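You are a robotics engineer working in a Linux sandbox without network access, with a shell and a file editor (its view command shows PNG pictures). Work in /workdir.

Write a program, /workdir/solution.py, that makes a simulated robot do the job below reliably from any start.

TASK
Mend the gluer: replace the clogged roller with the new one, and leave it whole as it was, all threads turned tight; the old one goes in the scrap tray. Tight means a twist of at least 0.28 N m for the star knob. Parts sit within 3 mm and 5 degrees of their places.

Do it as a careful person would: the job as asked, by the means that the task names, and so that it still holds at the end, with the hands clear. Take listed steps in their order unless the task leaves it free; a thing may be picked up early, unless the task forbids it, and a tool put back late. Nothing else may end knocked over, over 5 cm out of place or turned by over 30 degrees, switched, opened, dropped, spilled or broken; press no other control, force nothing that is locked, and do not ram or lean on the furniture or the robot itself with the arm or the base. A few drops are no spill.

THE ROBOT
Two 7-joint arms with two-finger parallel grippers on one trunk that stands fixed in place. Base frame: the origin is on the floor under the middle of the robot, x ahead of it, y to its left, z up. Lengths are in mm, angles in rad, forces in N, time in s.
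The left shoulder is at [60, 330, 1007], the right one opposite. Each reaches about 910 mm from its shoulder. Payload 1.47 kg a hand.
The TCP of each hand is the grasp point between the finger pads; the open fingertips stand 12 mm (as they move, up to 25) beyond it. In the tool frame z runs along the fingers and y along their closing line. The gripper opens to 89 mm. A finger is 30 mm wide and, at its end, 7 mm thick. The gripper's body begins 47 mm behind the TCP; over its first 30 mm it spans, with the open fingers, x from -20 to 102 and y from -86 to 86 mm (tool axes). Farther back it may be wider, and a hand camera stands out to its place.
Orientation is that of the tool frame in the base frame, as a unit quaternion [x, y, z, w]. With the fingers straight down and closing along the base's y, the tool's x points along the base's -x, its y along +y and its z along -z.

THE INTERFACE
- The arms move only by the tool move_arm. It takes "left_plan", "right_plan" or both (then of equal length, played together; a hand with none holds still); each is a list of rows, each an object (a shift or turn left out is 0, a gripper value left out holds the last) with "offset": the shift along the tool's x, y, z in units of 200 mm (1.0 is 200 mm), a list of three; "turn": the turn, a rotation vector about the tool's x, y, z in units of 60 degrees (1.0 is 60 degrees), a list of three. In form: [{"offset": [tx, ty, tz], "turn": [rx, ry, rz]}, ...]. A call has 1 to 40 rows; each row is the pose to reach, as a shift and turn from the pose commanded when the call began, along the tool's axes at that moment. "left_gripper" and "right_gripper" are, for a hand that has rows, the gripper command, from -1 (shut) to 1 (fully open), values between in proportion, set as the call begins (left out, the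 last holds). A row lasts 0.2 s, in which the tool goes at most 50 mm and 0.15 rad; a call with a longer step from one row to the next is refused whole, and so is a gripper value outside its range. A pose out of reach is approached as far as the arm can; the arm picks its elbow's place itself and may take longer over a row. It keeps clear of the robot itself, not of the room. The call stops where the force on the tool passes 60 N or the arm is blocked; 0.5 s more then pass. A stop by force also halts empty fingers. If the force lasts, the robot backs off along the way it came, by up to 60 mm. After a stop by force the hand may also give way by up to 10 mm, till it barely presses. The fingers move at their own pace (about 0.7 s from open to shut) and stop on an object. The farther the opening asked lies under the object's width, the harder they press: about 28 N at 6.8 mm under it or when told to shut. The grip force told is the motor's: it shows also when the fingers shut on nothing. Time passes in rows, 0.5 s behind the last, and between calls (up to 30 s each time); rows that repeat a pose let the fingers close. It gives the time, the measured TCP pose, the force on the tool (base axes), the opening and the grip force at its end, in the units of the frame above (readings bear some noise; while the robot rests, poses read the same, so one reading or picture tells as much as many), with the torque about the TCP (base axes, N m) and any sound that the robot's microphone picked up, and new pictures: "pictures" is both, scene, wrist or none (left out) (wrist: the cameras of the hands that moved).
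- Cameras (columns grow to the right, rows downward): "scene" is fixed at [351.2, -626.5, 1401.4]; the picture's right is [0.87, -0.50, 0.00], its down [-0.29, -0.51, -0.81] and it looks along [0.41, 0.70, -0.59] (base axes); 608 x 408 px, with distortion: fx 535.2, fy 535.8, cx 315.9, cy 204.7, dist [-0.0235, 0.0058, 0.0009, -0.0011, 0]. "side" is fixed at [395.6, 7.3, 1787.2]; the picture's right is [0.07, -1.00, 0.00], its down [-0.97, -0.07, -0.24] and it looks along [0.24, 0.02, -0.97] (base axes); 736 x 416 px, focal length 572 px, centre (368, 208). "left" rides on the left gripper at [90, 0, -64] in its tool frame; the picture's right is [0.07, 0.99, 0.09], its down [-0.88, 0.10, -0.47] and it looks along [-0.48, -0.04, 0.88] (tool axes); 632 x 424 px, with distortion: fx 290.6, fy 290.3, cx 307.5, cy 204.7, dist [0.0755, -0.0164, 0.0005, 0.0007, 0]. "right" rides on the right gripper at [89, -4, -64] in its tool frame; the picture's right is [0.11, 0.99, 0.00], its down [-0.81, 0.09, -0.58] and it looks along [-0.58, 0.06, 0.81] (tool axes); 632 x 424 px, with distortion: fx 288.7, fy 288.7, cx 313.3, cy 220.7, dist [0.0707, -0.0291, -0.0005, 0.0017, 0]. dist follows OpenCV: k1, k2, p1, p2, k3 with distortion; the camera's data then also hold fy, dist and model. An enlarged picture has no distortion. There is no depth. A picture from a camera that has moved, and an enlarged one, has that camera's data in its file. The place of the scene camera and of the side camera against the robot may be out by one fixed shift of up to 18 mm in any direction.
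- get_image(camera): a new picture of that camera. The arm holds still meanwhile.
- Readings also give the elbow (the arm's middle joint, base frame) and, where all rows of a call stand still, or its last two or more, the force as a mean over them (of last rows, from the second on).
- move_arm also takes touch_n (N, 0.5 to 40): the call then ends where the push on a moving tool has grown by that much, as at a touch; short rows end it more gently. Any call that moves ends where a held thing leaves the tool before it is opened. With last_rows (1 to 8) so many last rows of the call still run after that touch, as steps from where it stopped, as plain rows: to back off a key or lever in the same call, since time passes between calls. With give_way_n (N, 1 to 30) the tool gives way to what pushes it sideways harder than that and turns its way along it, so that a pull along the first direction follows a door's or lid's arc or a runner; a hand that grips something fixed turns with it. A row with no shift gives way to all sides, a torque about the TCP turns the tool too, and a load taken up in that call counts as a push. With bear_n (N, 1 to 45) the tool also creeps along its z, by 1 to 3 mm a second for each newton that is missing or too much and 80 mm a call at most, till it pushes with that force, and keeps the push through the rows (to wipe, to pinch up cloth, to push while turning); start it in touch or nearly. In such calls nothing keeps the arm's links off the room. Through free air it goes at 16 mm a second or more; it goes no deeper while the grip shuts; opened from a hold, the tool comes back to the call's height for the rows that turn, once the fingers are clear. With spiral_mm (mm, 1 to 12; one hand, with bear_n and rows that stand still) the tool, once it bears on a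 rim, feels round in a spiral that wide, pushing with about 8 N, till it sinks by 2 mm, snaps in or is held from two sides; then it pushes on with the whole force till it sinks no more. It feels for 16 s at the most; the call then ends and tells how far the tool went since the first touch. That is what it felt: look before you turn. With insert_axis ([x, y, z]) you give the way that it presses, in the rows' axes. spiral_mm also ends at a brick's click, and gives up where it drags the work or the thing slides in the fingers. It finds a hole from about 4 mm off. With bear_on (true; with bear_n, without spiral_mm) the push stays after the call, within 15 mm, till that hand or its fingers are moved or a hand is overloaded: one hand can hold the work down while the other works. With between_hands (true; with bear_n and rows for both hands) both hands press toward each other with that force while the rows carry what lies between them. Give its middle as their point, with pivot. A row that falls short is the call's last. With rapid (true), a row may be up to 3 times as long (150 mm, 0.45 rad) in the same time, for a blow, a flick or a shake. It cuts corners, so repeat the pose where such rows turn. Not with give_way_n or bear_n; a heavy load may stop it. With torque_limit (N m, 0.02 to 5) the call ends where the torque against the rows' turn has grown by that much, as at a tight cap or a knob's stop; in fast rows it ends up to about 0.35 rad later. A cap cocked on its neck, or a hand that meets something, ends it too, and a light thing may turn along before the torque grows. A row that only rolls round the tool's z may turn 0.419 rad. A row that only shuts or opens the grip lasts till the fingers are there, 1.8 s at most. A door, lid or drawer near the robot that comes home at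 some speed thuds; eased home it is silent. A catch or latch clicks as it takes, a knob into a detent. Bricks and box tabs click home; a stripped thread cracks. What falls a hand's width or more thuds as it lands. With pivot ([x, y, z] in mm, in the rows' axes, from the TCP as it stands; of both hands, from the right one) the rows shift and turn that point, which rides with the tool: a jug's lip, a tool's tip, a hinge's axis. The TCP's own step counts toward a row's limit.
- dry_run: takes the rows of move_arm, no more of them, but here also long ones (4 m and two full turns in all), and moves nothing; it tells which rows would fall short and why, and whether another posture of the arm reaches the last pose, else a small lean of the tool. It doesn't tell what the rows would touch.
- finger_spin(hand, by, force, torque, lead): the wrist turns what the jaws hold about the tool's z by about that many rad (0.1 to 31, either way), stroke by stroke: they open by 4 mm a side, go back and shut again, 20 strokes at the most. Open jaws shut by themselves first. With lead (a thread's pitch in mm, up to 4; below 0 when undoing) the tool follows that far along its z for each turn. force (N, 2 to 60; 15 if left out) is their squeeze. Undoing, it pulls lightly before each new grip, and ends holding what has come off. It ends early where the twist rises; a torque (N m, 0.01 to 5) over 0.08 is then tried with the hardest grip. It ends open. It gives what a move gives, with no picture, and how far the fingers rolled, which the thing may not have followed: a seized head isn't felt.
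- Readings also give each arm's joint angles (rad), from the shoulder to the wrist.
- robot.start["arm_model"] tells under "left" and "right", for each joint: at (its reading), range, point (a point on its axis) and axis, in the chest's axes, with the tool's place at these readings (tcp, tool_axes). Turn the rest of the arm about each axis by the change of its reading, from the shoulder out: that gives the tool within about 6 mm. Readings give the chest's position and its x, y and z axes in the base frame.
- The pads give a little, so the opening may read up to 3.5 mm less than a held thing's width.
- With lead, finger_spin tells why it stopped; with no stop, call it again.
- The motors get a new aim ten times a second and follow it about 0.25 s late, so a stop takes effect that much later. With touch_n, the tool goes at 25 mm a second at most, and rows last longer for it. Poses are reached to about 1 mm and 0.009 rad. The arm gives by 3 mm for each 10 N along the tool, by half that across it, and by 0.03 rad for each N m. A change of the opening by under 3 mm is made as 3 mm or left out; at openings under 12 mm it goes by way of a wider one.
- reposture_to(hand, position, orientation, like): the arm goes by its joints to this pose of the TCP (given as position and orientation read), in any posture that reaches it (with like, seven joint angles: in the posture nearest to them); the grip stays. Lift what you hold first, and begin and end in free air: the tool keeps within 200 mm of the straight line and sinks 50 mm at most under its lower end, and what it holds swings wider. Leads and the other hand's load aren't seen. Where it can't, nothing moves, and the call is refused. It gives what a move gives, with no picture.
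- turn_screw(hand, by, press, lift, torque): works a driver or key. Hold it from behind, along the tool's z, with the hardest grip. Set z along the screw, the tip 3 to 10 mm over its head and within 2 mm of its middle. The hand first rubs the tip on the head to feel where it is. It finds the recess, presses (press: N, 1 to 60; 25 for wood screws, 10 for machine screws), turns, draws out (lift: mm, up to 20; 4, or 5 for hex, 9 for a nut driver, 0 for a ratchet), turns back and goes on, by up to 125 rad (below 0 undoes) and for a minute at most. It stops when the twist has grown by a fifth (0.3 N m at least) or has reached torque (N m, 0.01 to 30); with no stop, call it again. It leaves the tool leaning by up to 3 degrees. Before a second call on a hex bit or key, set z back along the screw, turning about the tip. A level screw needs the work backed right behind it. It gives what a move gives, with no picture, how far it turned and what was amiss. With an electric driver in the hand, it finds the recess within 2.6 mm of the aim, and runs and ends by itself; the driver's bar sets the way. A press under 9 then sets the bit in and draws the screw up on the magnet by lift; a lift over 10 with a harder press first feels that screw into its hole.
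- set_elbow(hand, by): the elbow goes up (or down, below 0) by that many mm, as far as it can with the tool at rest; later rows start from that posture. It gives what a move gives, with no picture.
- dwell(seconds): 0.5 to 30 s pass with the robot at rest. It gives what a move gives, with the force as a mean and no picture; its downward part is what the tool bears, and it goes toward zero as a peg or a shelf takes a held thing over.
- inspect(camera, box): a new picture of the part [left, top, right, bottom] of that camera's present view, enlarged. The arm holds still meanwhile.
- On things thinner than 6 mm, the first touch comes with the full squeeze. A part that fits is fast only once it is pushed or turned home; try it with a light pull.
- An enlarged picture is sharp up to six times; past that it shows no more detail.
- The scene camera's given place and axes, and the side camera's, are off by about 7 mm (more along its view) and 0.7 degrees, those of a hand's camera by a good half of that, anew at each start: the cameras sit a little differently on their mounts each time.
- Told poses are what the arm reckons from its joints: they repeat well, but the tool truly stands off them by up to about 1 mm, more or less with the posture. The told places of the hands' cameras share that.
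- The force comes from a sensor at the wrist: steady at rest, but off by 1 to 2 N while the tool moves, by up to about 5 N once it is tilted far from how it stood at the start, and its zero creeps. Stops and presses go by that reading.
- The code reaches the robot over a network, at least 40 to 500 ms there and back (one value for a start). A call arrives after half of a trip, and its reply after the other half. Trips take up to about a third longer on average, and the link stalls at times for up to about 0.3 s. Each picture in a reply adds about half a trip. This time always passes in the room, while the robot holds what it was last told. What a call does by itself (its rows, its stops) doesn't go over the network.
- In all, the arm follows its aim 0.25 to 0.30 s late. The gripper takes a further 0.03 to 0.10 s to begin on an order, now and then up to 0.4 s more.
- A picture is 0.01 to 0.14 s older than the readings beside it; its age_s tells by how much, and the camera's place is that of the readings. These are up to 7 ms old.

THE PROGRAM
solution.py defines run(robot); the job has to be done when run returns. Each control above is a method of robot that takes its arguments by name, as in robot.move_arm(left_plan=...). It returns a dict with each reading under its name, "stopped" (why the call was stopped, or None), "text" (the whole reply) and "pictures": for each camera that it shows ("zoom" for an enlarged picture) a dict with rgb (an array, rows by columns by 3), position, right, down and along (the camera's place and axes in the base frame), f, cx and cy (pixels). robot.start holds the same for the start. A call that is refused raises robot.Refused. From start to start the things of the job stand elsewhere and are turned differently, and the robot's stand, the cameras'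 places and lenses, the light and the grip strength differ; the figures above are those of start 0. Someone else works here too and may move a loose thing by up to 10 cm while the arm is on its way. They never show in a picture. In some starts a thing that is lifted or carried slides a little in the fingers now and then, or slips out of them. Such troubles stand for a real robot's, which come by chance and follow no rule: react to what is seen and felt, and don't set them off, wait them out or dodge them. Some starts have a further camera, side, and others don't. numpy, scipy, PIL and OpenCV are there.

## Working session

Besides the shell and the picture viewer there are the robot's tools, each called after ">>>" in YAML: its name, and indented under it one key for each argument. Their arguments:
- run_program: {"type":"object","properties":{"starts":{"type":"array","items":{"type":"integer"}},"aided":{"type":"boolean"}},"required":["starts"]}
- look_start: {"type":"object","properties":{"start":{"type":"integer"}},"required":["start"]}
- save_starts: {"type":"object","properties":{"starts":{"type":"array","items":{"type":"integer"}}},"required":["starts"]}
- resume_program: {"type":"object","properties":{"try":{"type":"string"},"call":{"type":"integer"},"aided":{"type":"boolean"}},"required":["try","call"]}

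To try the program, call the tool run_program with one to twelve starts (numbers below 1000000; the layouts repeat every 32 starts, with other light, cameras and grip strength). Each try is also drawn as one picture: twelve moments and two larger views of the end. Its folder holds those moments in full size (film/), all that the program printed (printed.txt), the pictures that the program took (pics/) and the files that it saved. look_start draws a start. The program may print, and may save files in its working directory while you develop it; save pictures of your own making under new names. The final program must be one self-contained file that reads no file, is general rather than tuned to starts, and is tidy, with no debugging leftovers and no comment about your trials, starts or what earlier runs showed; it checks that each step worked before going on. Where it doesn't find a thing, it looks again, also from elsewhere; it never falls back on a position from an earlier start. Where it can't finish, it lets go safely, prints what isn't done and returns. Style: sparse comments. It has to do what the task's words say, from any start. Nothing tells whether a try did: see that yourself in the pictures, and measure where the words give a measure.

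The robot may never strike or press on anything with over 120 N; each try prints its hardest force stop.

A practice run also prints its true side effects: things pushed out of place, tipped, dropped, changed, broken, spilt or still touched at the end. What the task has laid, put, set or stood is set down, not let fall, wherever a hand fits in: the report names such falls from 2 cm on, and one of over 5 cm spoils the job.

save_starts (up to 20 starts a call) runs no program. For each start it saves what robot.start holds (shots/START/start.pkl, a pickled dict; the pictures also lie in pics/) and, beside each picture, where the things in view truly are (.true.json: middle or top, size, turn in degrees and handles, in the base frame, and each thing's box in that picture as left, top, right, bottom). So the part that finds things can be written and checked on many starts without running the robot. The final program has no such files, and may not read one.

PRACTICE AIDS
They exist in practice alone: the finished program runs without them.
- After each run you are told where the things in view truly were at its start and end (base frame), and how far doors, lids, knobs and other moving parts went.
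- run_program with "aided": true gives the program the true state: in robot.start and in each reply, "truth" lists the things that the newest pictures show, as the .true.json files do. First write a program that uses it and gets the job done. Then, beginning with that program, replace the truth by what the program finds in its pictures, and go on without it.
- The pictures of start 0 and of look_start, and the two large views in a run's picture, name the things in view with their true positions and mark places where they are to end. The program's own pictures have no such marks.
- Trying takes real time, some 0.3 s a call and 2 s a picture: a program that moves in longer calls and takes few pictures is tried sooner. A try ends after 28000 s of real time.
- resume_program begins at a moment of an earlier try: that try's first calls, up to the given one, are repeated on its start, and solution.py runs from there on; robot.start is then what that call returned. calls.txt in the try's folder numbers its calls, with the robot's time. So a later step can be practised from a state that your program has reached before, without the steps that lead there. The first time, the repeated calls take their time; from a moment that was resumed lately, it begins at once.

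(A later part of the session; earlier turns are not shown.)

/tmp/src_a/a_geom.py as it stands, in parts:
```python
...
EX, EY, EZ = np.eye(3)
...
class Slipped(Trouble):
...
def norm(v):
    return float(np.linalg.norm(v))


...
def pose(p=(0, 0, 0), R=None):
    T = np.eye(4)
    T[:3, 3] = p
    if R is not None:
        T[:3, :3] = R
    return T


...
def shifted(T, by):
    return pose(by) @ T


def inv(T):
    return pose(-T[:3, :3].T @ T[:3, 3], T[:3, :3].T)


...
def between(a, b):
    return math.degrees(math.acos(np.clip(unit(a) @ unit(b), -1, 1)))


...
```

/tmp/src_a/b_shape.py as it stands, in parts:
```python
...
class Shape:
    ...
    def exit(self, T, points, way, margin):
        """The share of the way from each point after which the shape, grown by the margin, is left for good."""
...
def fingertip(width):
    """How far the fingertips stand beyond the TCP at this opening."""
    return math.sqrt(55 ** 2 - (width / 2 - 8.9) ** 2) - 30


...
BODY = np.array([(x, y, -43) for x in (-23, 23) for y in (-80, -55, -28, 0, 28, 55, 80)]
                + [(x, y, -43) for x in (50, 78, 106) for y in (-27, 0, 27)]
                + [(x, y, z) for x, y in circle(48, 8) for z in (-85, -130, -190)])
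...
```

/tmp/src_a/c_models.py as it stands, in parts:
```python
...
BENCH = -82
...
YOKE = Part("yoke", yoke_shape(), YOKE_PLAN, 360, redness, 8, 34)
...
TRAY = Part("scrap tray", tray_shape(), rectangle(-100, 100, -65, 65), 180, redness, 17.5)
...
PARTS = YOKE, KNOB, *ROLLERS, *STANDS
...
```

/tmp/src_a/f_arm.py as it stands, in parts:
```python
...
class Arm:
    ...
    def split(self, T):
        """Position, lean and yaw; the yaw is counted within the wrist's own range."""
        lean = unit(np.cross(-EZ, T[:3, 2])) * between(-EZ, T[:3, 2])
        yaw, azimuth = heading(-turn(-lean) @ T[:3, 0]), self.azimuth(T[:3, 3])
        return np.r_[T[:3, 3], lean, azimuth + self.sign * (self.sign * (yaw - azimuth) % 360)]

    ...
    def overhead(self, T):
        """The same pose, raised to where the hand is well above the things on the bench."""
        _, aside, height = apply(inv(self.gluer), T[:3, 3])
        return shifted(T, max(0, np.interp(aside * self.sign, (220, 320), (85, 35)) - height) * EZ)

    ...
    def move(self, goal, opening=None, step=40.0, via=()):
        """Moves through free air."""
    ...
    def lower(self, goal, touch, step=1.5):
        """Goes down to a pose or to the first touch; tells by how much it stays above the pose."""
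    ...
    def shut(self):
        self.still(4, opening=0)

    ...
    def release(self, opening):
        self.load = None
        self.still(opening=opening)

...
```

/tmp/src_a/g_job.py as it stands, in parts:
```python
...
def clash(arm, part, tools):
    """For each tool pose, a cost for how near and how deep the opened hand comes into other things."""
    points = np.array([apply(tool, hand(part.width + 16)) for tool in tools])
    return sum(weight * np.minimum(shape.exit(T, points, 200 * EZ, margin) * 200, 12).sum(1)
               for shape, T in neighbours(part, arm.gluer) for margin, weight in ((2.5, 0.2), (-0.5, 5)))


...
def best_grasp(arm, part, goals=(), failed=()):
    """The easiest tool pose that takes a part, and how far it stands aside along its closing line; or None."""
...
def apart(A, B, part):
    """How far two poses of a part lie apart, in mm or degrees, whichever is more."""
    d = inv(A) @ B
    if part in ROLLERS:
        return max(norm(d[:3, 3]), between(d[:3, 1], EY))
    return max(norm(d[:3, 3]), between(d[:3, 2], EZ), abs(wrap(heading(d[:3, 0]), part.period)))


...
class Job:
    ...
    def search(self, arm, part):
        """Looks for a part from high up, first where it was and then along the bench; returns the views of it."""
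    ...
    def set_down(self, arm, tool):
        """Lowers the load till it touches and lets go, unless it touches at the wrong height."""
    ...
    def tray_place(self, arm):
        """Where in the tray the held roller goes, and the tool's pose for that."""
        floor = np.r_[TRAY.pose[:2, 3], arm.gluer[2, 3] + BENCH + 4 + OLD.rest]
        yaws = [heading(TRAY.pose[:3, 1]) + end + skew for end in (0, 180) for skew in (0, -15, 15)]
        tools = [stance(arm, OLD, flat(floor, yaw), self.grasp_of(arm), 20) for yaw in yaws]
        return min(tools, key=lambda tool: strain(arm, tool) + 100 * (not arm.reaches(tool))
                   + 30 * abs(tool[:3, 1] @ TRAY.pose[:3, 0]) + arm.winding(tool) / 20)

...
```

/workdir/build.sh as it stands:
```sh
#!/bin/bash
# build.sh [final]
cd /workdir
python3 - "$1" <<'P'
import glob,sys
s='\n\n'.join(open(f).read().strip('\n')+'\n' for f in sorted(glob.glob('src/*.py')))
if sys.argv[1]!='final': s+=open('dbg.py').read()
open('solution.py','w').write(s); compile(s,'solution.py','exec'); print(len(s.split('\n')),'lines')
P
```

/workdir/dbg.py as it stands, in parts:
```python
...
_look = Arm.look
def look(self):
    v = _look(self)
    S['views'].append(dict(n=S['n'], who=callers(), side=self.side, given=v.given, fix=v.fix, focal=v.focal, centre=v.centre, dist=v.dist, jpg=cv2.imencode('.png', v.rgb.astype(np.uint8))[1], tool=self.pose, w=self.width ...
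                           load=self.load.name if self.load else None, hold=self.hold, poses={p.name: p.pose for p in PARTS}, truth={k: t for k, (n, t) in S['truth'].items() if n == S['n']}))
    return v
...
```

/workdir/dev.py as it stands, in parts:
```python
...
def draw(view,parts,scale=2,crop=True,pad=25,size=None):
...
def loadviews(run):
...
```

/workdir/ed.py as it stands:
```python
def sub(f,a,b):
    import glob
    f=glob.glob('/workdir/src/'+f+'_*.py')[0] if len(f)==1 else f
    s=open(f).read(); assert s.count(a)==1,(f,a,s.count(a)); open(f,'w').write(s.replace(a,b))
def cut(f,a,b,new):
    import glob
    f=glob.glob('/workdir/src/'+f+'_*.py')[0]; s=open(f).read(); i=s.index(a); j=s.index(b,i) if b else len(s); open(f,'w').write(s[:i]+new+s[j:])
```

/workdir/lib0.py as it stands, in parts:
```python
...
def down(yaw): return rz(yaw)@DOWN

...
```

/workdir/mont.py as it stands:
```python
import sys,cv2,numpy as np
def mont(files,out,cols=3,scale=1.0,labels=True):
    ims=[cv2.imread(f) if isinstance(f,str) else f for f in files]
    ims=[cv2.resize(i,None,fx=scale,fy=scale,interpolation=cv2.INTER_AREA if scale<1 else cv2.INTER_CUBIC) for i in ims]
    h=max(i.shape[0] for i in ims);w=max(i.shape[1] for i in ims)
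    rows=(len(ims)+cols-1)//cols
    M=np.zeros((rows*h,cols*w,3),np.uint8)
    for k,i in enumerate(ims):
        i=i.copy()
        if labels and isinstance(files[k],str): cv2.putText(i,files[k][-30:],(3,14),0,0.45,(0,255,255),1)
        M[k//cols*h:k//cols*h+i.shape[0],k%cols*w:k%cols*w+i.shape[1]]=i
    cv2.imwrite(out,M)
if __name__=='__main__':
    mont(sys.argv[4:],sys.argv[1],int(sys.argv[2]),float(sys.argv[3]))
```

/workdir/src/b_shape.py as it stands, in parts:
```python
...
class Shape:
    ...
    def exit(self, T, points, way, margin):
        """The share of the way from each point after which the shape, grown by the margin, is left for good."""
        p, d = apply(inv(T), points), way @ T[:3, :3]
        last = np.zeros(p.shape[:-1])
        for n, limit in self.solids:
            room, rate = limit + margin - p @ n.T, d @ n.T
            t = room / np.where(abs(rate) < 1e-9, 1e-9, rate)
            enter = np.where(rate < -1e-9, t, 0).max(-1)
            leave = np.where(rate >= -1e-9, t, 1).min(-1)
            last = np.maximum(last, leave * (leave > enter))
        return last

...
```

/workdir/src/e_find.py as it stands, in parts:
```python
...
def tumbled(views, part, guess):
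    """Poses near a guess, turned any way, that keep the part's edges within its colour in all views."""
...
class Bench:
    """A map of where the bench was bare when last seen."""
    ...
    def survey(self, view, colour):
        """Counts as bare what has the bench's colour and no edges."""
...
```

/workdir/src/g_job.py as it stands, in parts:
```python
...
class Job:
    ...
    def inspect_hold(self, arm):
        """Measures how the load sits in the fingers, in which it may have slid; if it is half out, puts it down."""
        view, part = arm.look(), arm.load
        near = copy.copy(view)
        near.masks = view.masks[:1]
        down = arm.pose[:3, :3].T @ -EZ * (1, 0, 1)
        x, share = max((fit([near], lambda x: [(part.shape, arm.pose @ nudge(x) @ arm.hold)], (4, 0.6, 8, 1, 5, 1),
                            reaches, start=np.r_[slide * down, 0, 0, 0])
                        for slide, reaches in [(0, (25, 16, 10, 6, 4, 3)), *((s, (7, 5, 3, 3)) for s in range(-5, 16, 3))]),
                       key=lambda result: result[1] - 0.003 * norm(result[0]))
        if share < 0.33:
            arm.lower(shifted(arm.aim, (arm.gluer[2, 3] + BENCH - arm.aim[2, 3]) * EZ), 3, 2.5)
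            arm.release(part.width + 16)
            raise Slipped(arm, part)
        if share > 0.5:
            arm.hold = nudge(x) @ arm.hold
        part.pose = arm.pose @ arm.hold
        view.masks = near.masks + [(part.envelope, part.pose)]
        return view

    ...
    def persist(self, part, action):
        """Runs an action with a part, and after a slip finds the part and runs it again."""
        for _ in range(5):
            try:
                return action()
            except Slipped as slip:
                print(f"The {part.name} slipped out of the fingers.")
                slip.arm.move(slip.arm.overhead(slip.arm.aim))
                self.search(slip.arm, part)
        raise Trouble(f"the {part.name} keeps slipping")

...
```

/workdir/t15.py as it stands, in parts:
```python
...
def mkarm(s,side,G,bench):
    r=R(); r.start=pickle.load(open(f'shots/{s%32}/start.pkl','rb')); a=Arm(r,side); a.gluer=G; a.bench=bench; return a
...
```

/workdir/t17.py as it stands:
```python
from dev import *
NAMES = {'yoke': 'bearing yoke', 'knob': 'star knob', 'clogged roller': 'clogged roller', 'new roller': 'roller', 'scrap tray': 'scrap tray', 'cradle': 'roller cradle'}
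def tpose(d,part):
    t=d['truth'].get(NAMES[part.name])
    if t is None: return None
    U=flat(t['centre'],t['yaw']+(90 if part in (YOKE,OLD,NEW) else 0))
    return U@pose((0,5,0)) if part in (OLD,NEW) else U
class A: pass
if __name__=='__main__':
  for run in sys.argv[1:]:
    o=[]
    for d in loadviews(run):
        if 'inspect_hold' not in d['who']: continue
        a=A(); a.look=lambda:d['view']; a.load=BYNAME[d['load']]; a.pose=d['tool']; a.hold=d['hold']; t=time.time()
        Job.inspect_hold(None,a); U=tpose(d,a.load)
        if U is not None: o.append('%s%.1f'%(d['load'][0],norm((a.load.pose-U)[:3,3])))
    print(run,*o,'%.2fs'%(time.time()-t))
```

```bash
cd /workdir && cat > /tmp/p.py <<'P'
from ed import sub, cut
sub('e', "        starts = [U for T in guesses for U in tumbled(views, part, T)]", "        starts += [U for T in guesses for U in tumbled(views, part, T)]")
sub('b', '''    """Points on the fingers and round the gripper's body."""
    return np.r_[[(x, s * (width / 2 + y), fingertip(width) - z) for x in (-15, -5, 5, 15) for s in (-1, 1)
                  for y, z in ((0, 0), (4, 0), (7, 0), (13, 13), (25, 36), (40, 45))], BODY]''',
'''    """Points on the fingers, in the room that they close through, and round the gripper's body."""
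    section = (-11, 0), (-5, 0), (0, 0), (4, 0), (7, 0), (13, 13), (19, 25), (25, 36), (40, 45)
    return np.r_[[(x, s * (width / 2 + y), fingertip(width) - z)
                  for x in (-15, -7.5, 0, 7.5, 15) for s in (-1, 1) for y, z in section], BODY]''')
sub('g', "((2.5, 0.2), (-0.5, 5))", "((2.5, 0.4), (-0.5, 4))")
P
python3 /tmp/p.py 2>&1 || PYTHONPATH=. python3 /tmp/p.py; ./build.sh; ./E 029_start22 'fit_new' | head -30; cat dev.py | head -40; cat t15.py | head -20
```

```text
1709 lines
 ===== fit_new_roller after call 216
  grasp new [-10, 10, 12]), 'rel 0 lean 0 aside -10 clash 2 strain -0')
221  spot new True yaw 113 tilt 0.4 ERR [0.3 0.8 0.] 0.1 (tilt 15) [0.79]
223 571 r lower<pick<fetch [-32 -400 -25] r320 l0 s462 w 56 f [0.3 -0.2 0.3] tq 0.03 0.02 0.00 TOUCH
224  grasp new [-10, 10, 12]), 'rel 0 lean 0 aside 10 clash 2 strain 3')
229  spot new True yaw 113 tilt 0.1 ERR [0.3 0.6 0.4] 0.3 (tilt 15) [0.79]
231 592 r lower<pick<fetch [-31 -401 -25] r141 l0 s465 w 56 f [0. -0.2 0.] tq 0.04 -0.01 0.00 TOUCH
241  search new yaw 113 tilt 0.0 ERR [0.3 0.5 1.4] 0.3 (tilt 15) G [-27 -387 -53] [0.68, 0.82] cpu 18.1
241  grasp new [-4.1, 20, 13]), 'rel 4 lean 4 aside -5 clash 1 strain 3')
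243  spot new True yaw 113 tilt 0.3 ERR [0.5 0.7 0.9] 0.4 (tilt 15) [0.79]
245 643 r lower<pick<fetch [-42 -400 -38] r320 l4 s443 w 56 f [0.1 -0.6 0.6] tq 0.01 -0.04 0.00 TOUCH
249  grasp new [-4.1, 20, 13]), 'rel 4 lean 4 aside 5 clash 1 strain 7')
254  spot new True yaw 112 tilt 0.2 ERR [0.3 0.6 0.5] -0.3 (tilt 15) [0.8]
260  grasp new [-8.1, -10, 14]), 'rel 8 lean 8 aside -10 clash 6 strain 8') cpu 11.3
265  spot new True yaw 112 tilt 0.1 ERR [0.3 0.6 0.3] -0.3 (tilt 15) [0.78]
267 713 r lower<pick<fetch [-16 -387 -24] r323 l8 s457 w 56 f [0. -0.2 0.] tq 0.03 -0.01 0.00 TOUCH
276  search new yaw 112 tilt 0.1 ERR [0.2 0.4 1.5] -0.3 (tilt 15) G [-26 -387 -53] [0.73, 0.82] cpu 14.6
276  grasp new [-5., -10, 12]), 'rel 0 lean 0 aside 5 clash 0 strain 3')
279  spot new True yaw 112 tilt 0.1 ERR [0.4 0.5 0.5] -0.4 (tilt 15) [0.8]
285  grasp new [-2.2, 0., 13]), 'rel 12 lean 12 aside -5 clash 0 strain 12')
290  spot new True yaw 112 tilt 0.1 ERR [0.6 0.9 0.4] -0.3 (tilt 15) [0.78]
296  grasp new [-5., -20, 12]), 'rel 0 lean 0 aside -5 clash 7 strain 0')
298  spot new True yaw 112 tilt 0.2 ERR [0.2 0.9 0.6] -0.2 (tilt 15) [0.82]
312  search new yaw 112 tilt 0.1 ERR [0.1 0.1 1.1] -0.4 (tilt 15) G [-28 -386 -53] [0.71, 0.82] cpu 14.7
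312  grasp new [-2.2, 0., 13]), 'rel 12 lean 12 aside 5 clash 0 strain 15')
315  spot new True yaw 112 tilt 0.3 ERR [0.3 0.3 0.4] -0.6 (tilt 15) [0.88]
321  grasp new [-6.7, -0., 11]), 'rel 8 lean 8 aside -5 clash 10 strain 8') cpu 12.7
326  spot new True yaw 112 tilt 0.3 ERR [0.7 0.5 0.1] 0.4 (tilt 15) [0.78]
332  grasp new [-12, -10, 10]), 'rel 12 lean 12 aside 10 clash 2 strain 15') cpu 17.6
337  spot new True yaw 112 tilt 0.6 ERR [-0.2 0.4 0.1] 0.6 (tilt 15) [0.72]
import glob,pickle,json,sys,time
for f in sorted(glob.glob('/workdir/src/[a-g]_*.py')): exec(compile(open(f).read(),f,'exec'))
from mont import mont
from vis0 import loadpic
from kin0 import truth
np.set_printoptions(precision=2,suppress=True,linewidth=200)
def mk(v,fix=None): return View(v['pic'],fix,[(fingers(v['w']),pose(v['p'],v['R']))])
def runs(): return {int(f.split('start')[1].split('/')[0]):pickle.load(open(f,'rb')) for f in sorted(glob.glob('/workdir/runs/01[12]_*/views.pkl'))}
def draw(view,parts,scale=2,crop=True,pad=25,size=None):
    im=cv2.resize(view.rgb[:,:,::-1].astype(np.uint8),None,fx=scale,fy=scale,interpolation=cv2.INTER_CUBIC); U=[]
    for sh,T in parts:
        if len(sh.edges)==0: continue
        p,uv,n,c=contour(view,sh,T,parts); U.append(uv)
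        for u in uv: cv2.circle(im,tuple(((u+.5)*scale*16-8).astype(int)),12,(0,255,255),-1,cv2.LINE_AA,4)
    U=np.concatenate(U)
    if crop and len(U):
        a=np.maximum((U.min(0)-pad)*scale,0).astype(int); b=((U.max(0)+pad)*scale).astype(int); im=im[a[1]:b[1],a[0]:b[0]]
    if size: k=size/max(im.shape[:2]); im=cv2.resize(im,None,fx=k,fy=k,interpolation=cv2.INTER_AREA)
    return im
def gtruth(s): y=truth(s)['bearing yoke']; return flat(y['centre'],y['yaw']+90)
def orthog(view,G,xr,yr,z,res,grid=10):
    xs=np.arange(xr[1],xr[0],-res); ys=np.arange(yr[1],yr[0],-res)
    X=apply(G,np.stack([*np.meshgrid(xs,ys,indexing='ij'),np.full((len(xs),len(ys)),z)],-1))
    im=np.clip(255*(view.sample(view.project(X))[:,:,::-1]/255)**0.75,0,255).astype(np.uint8).copy(); o=im.copy()
    for x in range(-1000,1000,grid):
        r=int(round((xr[1]-x)/res)); c=int(round((yr[1]-x)/res))
        if 0<=r<len(xs): o[r]=255; 
        if 0<=c<len(ys): o[:,c]=255
    im=cv2.addWeighted(im,.75,o,.25,0)
    for x in range(-1000,1000,2*grid):
        cv2.putText(im,str(x),(0,int((xr[1]-x)/res)+4),0,.4,(0,255,255)); cv2.putText(im,str(x),(int((yr[1]-x)/res)-12,10),0,.4,(0,255,255))
    return im
def loadviews(run):
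    out=[]
    for d in pickle.load(open(f'runs/{run}/views.pkl','rb')):
        g=d['given']; pic=dict(rgb=cv2.imdecode(d['jpg'],1),position=g[:3,3],right=g[:3,0],down=g[:3,1],along=g[:3,2],f=d['focal'][0],fy=d['focal'][1],cx=d['centre'][0],cy=d['centre'][1],dist=d['dist'])
        d['view']=View(pic,d['fix'],[(fingers(d['w']),d['tool'])]); d['bgr']=pic['rgb'][:,:,::-1].copy(); out.append(d)
    for side in ('left','right'):
        cal=[d for d in out if d['side']==side and 'calibrate' in d['who']]; own=[d for d in out if d['side']==side and 'find_gluer' not in d['who']]
        if cal:
from dev import *
class R: pass
def mkarm(s,side,G,bench):
    r=R(); r.start=pickle.load(open(f'shots/{s%32}/start.pkl','rb')); a=Arm(r,side); a.gluer=G; a.bench=bench; return a
def benchpic(B,polys=()):
    im=np.dstack([np.clip(B.room*4,0,200)+55*B.bare]*3).astype(np.uint8); im=cv2.resize(im,None,fx=3,fy=3,interpolation=0)
    for P in polys:
        for r,c in zip(*B.cells(P)): cv2.circle(im,(int(c*3+1),int(r*3+1)),1,(0,0,255),-1)
    return cv2.rotate(im[::-1],cv2.ROTATE_90_COUNTERCLOCKWISE)
if __name__=='__main__':
  ims=[]
  for run in sys.argv[1:]:
    V=[d for d in loadviews(run) if 'scan<prep' in d['who'] or 'calibrate' in d['who']]; side=V[-1]['side']; G=V[-1]['G']
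    cal=[d['view'] for d in V if d['side']==side and 'calibrate' in d['who']]
    for v in cal: v.fix=V[-1]['fix']
    col=bench_chroma(cal,G); B=Bench(G)
    for d in V:
        if d['side']==side: B.survey(d['view'],col)
    arm=mkarm(int(run.split('start')[1]),side,G,B); t=time.time()
    g=inv(G)@best_grasp(arm,YOKE,G); Y=free_place(arm,B,YOKE,g); Y=G if Y is None else Y; B2=copy.copy(B); A=apply(Y,footprint(YOKE,g)); B2.occupy(A)
```

```bash
cd /workdir && cat > p.py <<'P'
from ed import sub, cut
sub('b', '''        last = np.zeros(p.shape[:-1])
        for n, limit in self.solids:
''', '''        last, ends = np.zeros(p.shape[:-1]), np.r_[p, p + d].reshape(-1, 3)
        low, high = ends.min(0, initial=1e9), ends.max(0, initial=-1e9)
        for n, limit in self.solids:
            if (np.minimum(n * low, n * high).sum(1) > limit + margin).any():
                continue
''')
P
python3 p.py; cat > t32.py <<'P'
# grasp choices at the first pick of each part in runs
from t17 import *
from t15 import mkarm
for run in sys.argv[1:]:
    V=loadviews(run); B=None; done=set()
    for d in V:
        if 'find_gluer' in d['who']: continue
        if d['who'].startswith('calibrate') : continue
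        B=B or Bench(d['G'])
        if d['n']<80 and not d['load']: B.survey(d['view'],d['view'].ground)
        if d['who'].startswith('pick'):
            for p in PARTS: p.pose=d['poses'].get(p.name)
            part=min(PARTS[:4],key=lambda p:norm((p.pose-d['tool'])[:2,3]-(p is YOKE)*-(p.pose[:2,0]*42)))
            key=(part.name,tuple((part.pose[:2,3]/20).round()))
            if key in done: continue
            done.add(key); B.bare[:]=True
            arm=mkarm(int(run.split('start')[1]),d['side'],d['G'],B); t=time.time(); r=best_grasp(arm,part)
            if r: print(run,d['n'],part.name,(inv(part.pose)@r[0])[:3,3].round(),'lean %.0f b %d clash %.0f t %.1f'%(between(r[0][:3,2],-EZ),r[1],clash(arm,part,[r[0]])[0],time.time()-t))
P
OMP_NUM_THREADS=1 python3 t32.py 029_start22 029_start3 029_start4
```

```text
029_start22 161 yoke [42.  0. 19.] lean 0 b 0 clash 0 t 0.0
029_start22 178 clogged roller [ 0.  0. 13.] lean 0 b 0 clash 0 t 0.2
029_start22 221 new roller [ 10. -20.  13.] lean 0 b 10 clash 11 t 12.6
029_start3 148 yoke [42.  3. 20.] lean 6 b 0 clash 0 t 0.0
029_start3 167 yoke [42. 11. 19.] lean 8 b 0 clash 5 t 0.1
029_start3 183 clogged roller [ 0.  0. 13.] lean 0 b 0 clash 0 t 0.2
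029_start3 208 new roller [ 0. -0. 13.] lean 0 b 0 clash 0 t 0.2
029_start3 228 new roller [  0. -10.  13.] lean 1 b 0 clash 0 t 0.3
029_start3 260 yoke [42. -0. 19.] lean 0 b 0 clash 0 t 0.0
029_start3 279 yoke [42. -0. 19.] lean 1 b 0 clash 0 t 0.0
029_start3 298 knob [-0. -0. 17.] lean 2 b 0 clash 0 t 0.0
029_start3 318 knob [ 0.  0. 17.] lean 1 b 0 clash 0 t 0.0
029_start3 366 knob [-2. -3. 17.] lean 18 b 0 clash 0 t 0.0
029_start4 178 yoke [42.  0. 19.] lean 0 b 0 clash 0 t 0.0
029_start4 212 clogged roller [ 0.  0. 13.] lean 0 b 0 clash 0 t 0.3
029_start4 244 new roller [-1.  0. 13.] lean 4 b 0 clash 0 t 0.1
029_start4 264 new roller [-1. -2. 13.] lean 4 b 0 clash 0 t 0.1
029_start4 284 yoke [42.  0. 19.] lean 0 b 0 clash 0 t 0.0
029_start4 297 yoke [42.  1. 19.] lean 1 b 0 clash 0 t 0.0
029_start4 317 yoke [42.  0. 19.] lean 1 b 0 clash 0 t 0.0
029_start4 336 knob [ 0.  0. 17.] lean 0 b 0 clash 0 t 0.0
029_start4 364 knob [ 0.  8. 18.] lean 21 b 0 clash 0 t 0.0
```

```bash
cd /workdir && cat t25.py | head -30; ./L 029_start22 fit_new | head -40 | cut -c1-150
```

```text
from t17 import *
ims=[]
for a in sys.argv[2:]:
    run,ns=a.split(':'); V={d['n']:d for d in loadviews(run)}
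    for n in map(int,ns.split(',')):
        d=V[n]; part=[p for p in PARTS if p.name[0]==sys.argv[1]][0]
        im=draw(d['view'],[(part.shape,d['poses'][part.name])],1,False); cv2.putText(im,'%s %d %s'%(run,n,d['who']),(3,14),0,.45,(0,255,255)); ims.append(im)
mont(ims,'v/a.png',3,.7)
===== fit_new_roller after call 216
 >> grasp new roller (array([-10. , 10. , 12.8]), 'rel 0 lean 0 aside -10 clash 2 strain -0') cpu 4.5
217 556.1 l travel<retire<use [-98.6 637.6 139.9] r50 l0 s528 w 88.8 f [0.4 -0.7 1.1] tq 0.11 0.07 -0.01
218 562.4 r travel<pick<fetch [-30.1 -422.3 63.3] r257 l0 s484 w 49.6 f [-0.1 -0.2 -0.1] tq 0.04 -0.01 0.01
219 565.0 r travel<pick<fetch [-32.1 -401.2 35.] r321 l0 s471 w 49.6 f [0.1 -0.3 -0.2] tq 0.04 0.00 0.01
220 565.8 r travel<pick<fetch [-32.5 -401.1 14.5] r321 l0 s467 w 56.8 f [0. -0.4 -0.1] tq 0.06 -0.01 0.01
221 566.7 r look<pick<fetch [-32.5 -400.8 14.3] r321 l0 s467 w 56.8 f [-0.1 -0.3 -0.] tq 0.04 -0.03 0.01
 >> spot new roller True at [583.7 -466.2 758.] yaw 113.1 tilt 0.4 ERR [0.3 0.8 0.] 0.1 (tilt 15 age 0) [0.79] cpu 0.5
222 568.1 r travel<pick<fetch [-32.2 -401.2 -4.] r320 l1 s463 w 56.8 f [0. -0.3 -0.1] tq 0.04 -0.01 0.01
223 571.1 r lower<pick<fetch [-32.2 -400.5 -25.1] r320 l0 s462 w 56.8 f [0.3 -0.2 0.3] tq 0.03 0.02 0.00 TOUCH
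224 572.6 r pick<fetch<put_back [-32.3 -401.3 19.7] r320 l0 s467 w 56.8 f [-0.1 -0.1 -0.1] tq 0.03 -0.02 0.00
 >> grasp new roller (array([-10. , 10. , 12.8]), 'rel 0 lean 0 aside 10 clash 2 strain 3') cpu 6.4
225 579.8 r travel<pick<fetch [-31.8 -400.7 34.8] r320 l0 s470 w 56.8 f [0. -0.1 0.] tq 0.03 0.00 0.00
226 585.3 r travel<pick<fetch [-31.9 -401.5 34.6] r155 l1 s471 w 56.8 f [-0.1 0. 0.] tq 0.00 -0.01 0.00
227 586.4 r travel<pick<fetch [-31.6 -401.1 34.7] r141 l1 s472 w 56.8 f [0. -0.3 -0.1] tq 0.04 0.00 0.01
228 587.2 r travel<pick<fetch [-31.9 -401.1 13.1] r141 l0 s467 w 56.8 f [-0.1 -0.3 0.2] tq 0.05 -0.04 0.01
229 588.1 r look<pick<fetch [-32.3 -400.6 12.7] r141 l0 s467 w 56.8 f [-0. -0.3 -0.1] tq 0.05 -0.02 0.00
 >> spot new roller True at [583.7 -466.3 758.4] yaw 113.3 tilt 0.1 ERR [0.3 0.6 0.4] 0.3 (tilt 15 age 0) [0.79] cpu 0.1
230 589.0 r travel<pick<fetch [-32.8 -400.9 -4.] r141 l0 s465 w 56.8 f [-0.3 -0.1 -0.1] tq 0.03 -0.02 0.01
231 592.0 r lower<pick<fetch [-31.9 -401.1 -25.7] r141 l0 s465 w 56.8 f [0. -0.2 0.] tq 0.04 -0.01 0.00 TOUCH
232 593.5 r pick<fetch<put_back [-32. -400.9 19.4] r141 l0 s469 w 56.8 f [-0.1 -0.3 -0.2] tq 0.05 -0.03 0.00
233 594.3 r travel<ring<search [-32. -400.4 35.] r141 l0 s472 w 56.8 f [0. -0.2 -0.1] tq 0.04 0.00 0.01
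234 597.9 r travel<ring<search [-19.9 -387.4 138.8] r50 l0 s511 w 88.8 f [-0.1 -0.3 0.1] tq 0.05 -0.02 0.00
235 598.8 r look<ring<search [-19.5 -387.2 138.3] r50 l0 s511 w 88.8 f [-0.1 -0.3 -0.] tq 0.04 0.00 0.00
236 602.1 r travel<ring<search [-20.1 -386.9 137.9] r135 l0 s510 w 88.8 f [-0.1 -0.3 0.] tq 0.04 -0.02 0.01
237 603.0 r look<ring<search [-20. -386.9 138.] r135 l0 s510 w 88.8 f [-0. -0.2 -0.] tq 0.05 0.00 0.00
238 606.4 r travel<ring<search [-19.4 -387.9 137.9] r225 l0 s511 w 88.8 f [0.1 -0.2 -0.2] tq 0.04 0.01 0.01
239 607.3 r look<ring<search [-19.4 -387.9 137.9] r225 l0 s511 w 88.8 f [-0. -0.2 -0.] tq 0.05 0.00 0.01
240 610.6 r travel<ring<search [-19.7 -387.2 138.6] r310 l0 s511 w 88.8 f [0. -0.3 -0.1] tq 0.05 0.00 0.00
241 611.5 r look<ring<search [-19.7 -387.2 138.6] r310 l0 s511 w 88.8 f [0. -0.3 -0.1] tq 0.05 0.00 0.00
 >> follow cradle at [593.1 -445.3 735.] yaw -83.4 tilt 0.0 ERR [0.1 0.7 -13.] -0.4 (tilt 0 age 0) [0.68] cpu 11.3
 >> search new roller at [583.7 -466.4 759.4] yaw 113.3 tilt 0.0 ERR [0.3 0.5 1.4] 0.3 (tilt 15 age 0) G [-27.7 -387.7 -53.4] [0.68, 0.82] cpu 18.1
 >> grasp new roller (array([-4.1, 20. , 13.1]), 'rel 4 lean 4 aside -5 clash 1 strain 3') cpu 6.1
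242 637.2 r travel<pick<fetch [-45.7 -397.2 14.7] r320 l4 s443 w 56.8 f [-0.1 -0.2 -0.2] tq 0.03 -0.02 0.00
243 638.1 r look<pick<fetch [-45.2 -397.2 15.] r320 l4 s444 w 56.8 f [0. -0.1 -0.1] tq 0.02 0.00 0.00
 >> spot new roller True at [583.8 -466.3 758.9] yaw 113.4 tilt 0.3 ERR [0.5 0.7 0.9] 0.4 (tilt 15 age 0) [0.79] cpu 0.1
244 639.2 r travel<pick<fetch [-44.6 -398.5 -3.6] r321 l4 s444 w 56.8 f [0. -0.3 0.] tq 0.05 -0.01 0.00
245 643.3 r lower<pick<fetch [-42.6 -400.6 -38.8] r320 l4 s443 w 56.8 f [0.1 -0.6 0.6] tq 0.01 -0.04 0.00 TOUCH
246 644.2 r look<pick<fetch [-42.5 -400.6 -38.8] r320 l4 s444 w 56.8 f [-0.1 -0.4 0.4] tq 0.01 -0.03 0.00
247 650.5 r shut<close_on<pick [-42.2 -399.8 -37.7] r321 l4 s444 w 51.6 f [0.5 -0.3 2.4] tq 0.12 0.12 -0.15
```

```bash
cd /workdir && cat > t33.py <<'P'
from t17 import *
V={d['n']:d for d in loadviews(sys.argv[1])}; ims=[]
for n in map(int,sys.argv[2].split(',')):
    d=V[n]; ps=[(p.shape,d['poses'][p.name]) for p in PARTS if p.name[:2] in sys.argv[3].split(',')]
    ims.append(draw(d['view'],ps,3,True,25,520))
mont(ims,'v/a.png',2,1)
P
python3 t33.py 029_start22 221,229,237,241 ne,cr
```

```text
(no output)
```

View /workdir/v/a.png

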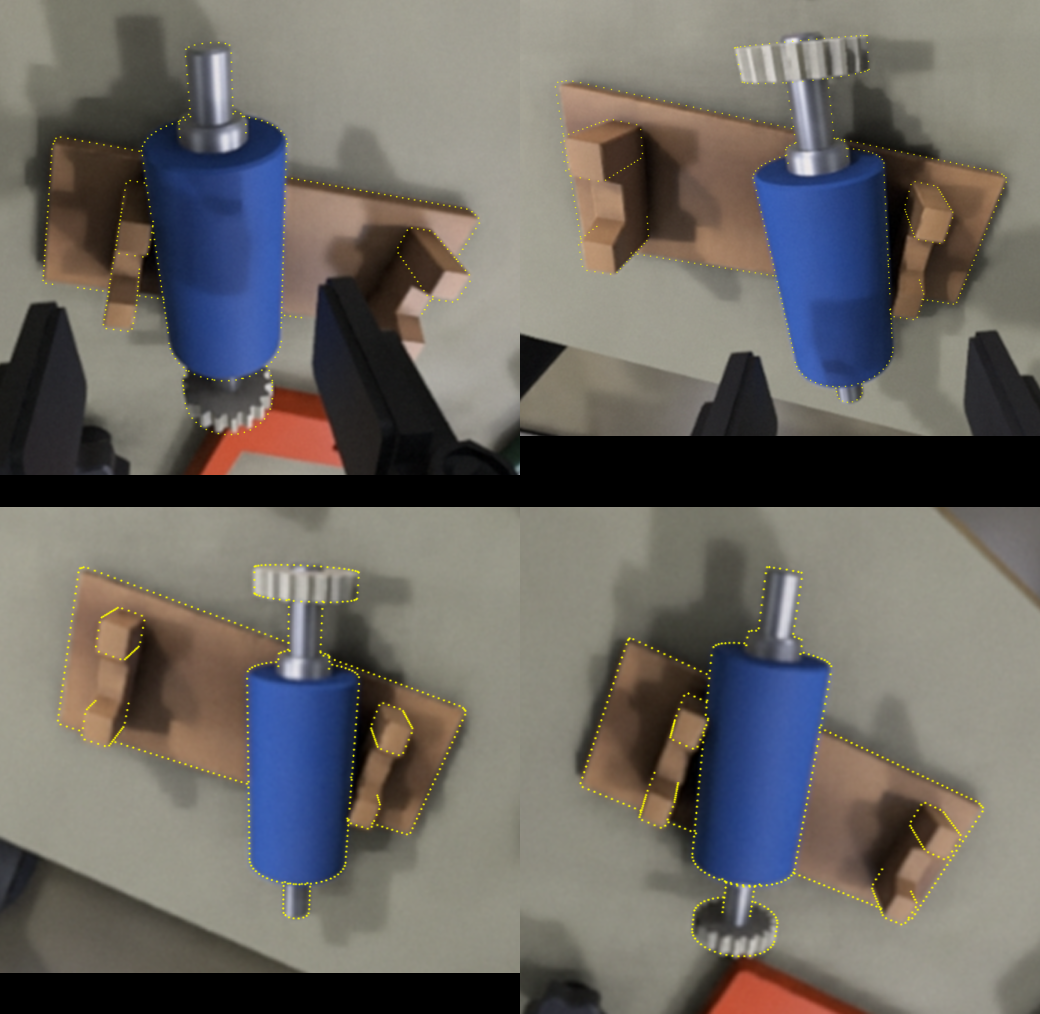

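```bash
cd /workdir && cat > p.py <<'P'
from ed import sub, cut
sub('g', "zip(shifts, tools, clash(arm, part, tools)):", "zip(shifts, tools, clash(arm, part, tools) * (2 + len(failed))):")
sub('g', '''            if apart(planned, TRAY.pose, TRAY) < 10 and self.set_down(arm, self.tray_place(arm)):
                return
''', '''            if apart(planned, TRAY.pose, TRAY) < 10:
                if self.set_down(arm, self.tray_place(arm)):
                    return
                self.search(arm, TRAY)
''')
sub('f', "self.span - 9 or", "self.span - 6 or")
sub('f', "[bench + 50 - points[..., 2]] + [shape.exit(T, points, way, 14)", "[bench + 45 - points[..., 2]] + [shape.exit(T, points, way, 22)")
P
python3 p.py; OMP_NUM_THREADS=1 python3 t32.py 029_start22; ./build.sh; (OMP_NUM_THREADS=1 timeout 550 python3 t31.py k)
```

```text
029_start22 161 yoke [42.  0. 19.] lean 0 b 0 clash 0 t 0.0
029_start22 178 clogged roller [ 0.  0. 13.] lean 0 b 0 clash 0 t 0.1
029_start22 221 new roller [ 12. -19.  11.] lean 9 b 10 clash 3 t 12.1
1714 lines
026_start5:145 tilt 180 seed 0 m0.78 e5 false 0.78
027_start18:132 tilt 135 seed 0 m0.72 e0 false 0.53
029_start2:144 tilt 49 seed 0 m0.66 e1 false 0.59
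029_start5:143 tilt 31 seed 0 m0.33 e12 false 0.63
35 ok 33 merit 0.84 false 0.44 time 5.4
```

```bash
cd /workdir && cat > p.py <<'P'
from ed import sub, cut
sub('g', '''        if share < 0.33:
            arm.lower(shifted(arm.aim, (arm.gluer[2, 3] + BENCH - arm.aim[2, 3]) * EZ), 3, 2.5)
            arm.release(part.width + 16)
            raise Slipped(arm, part)
''', '''        if share < 0.33:
            arm.load = None
            raise Slipped(arm, part)
''')
sub('g', "in which it may have slid; if it is half out, puts it down.", "in which it may have slid; half out counts as a slip.")
sub('g', "                slip.arm.move(slip.arm.overhead(slip.arm.aim))\n", "                slip.arm.shed()\n")
sub('f', '''    def look(self):''', '''    def shed(self):
        """After a slip, sets down what may still be caught in the fingers, and goes up."""
        self.shut()
        if self.width > 2:
            self.lower(shifted(self.aim, (self.gluer[2, 3] + BENCH - self.aim[2, 3]) * EZ), 3, 2.5)
            self.release(self.width + 20)
        self.move(self.overhead(self.aim))

    def look(self):''')
P
python3 p.py; ./build.sh; grep -h -A3 "INJECT" runs/029_start3/log.txt | cut -c1-200 | head -12
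```

```text
1721 lines
      >> INJECT drop yoke [ 4.1 16.  38.4]
154  392.1 l carry<park<yoke_off                  [57.  70.6 59.7] r124 l6 s615 q 0.5 0.9 -0.2 1.0 0.3 1.2 -1.1 w 41.6 f [ 0.   0.2 -0.1] tq -0.03 0.01 0.00
155  393.9 l carry<park<yoke_off                  [57.  70.9 59.5] r124 l6 s615 q 0.5 0.9 -0.2 1.0 0.3 1.2 -1.1 w 0.0 f [ 0.   0.2 -0.3] tq -0.06 0.01 -0.01
156  394.9 l yoke_off                             [57.1 70.7 84.9] r124 l6 s620 q 0.5 0.9 -0.2 1.0 0.3 1.3 -1.1 w 0.0 f [-0.1  0.2 -0.2] tq -0.03 -0.01 -0.01
--
      >> INJECT drop new roller [  74.4 -239.6  -14. ]
214  532.2 r carry<insert<put_back                [  60.2 -207.7   16.5] r319 l6 s577 q 0.7 0.9 -0.7 1.3 0.7 1.1 2.1 w 49.1 f [ 0.2  0.  -0.6] tq 0.00 0.01 -0.02
215  534.0 r carry<insert<put_back                [  60.4 -207.6   16. ] r319 l6 s577 q 0.7 0.9 -0.7 1.3 0.7 1.1 2.1 w 0.0 f [ 0.3  0.1 -0.5] tq -0.01 0.03 0.00
216  535.1 r fit_new_roller                       [  60.2 -208.    85.6] r319 l6 s589 q 0.7 0.8 -0.8 1.2 0.6 1.2 2.1 w 0.0 f [0.1 0.3 0. ] tq -0.03 0.03 0.00
--
      >> INJECT drop yoke [ -9.7 447.5 -24.5]
266  643.2 l carry<insert<put_back                [-11.3 437.7   5.9] r170 l5 s465 q 0.4 0.5 -0.7 1.9 0.5 0.8 -0.5 w 41.6 f [ 0.1  0.5 -0.2] tq -0.07 0.01 0.00
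```

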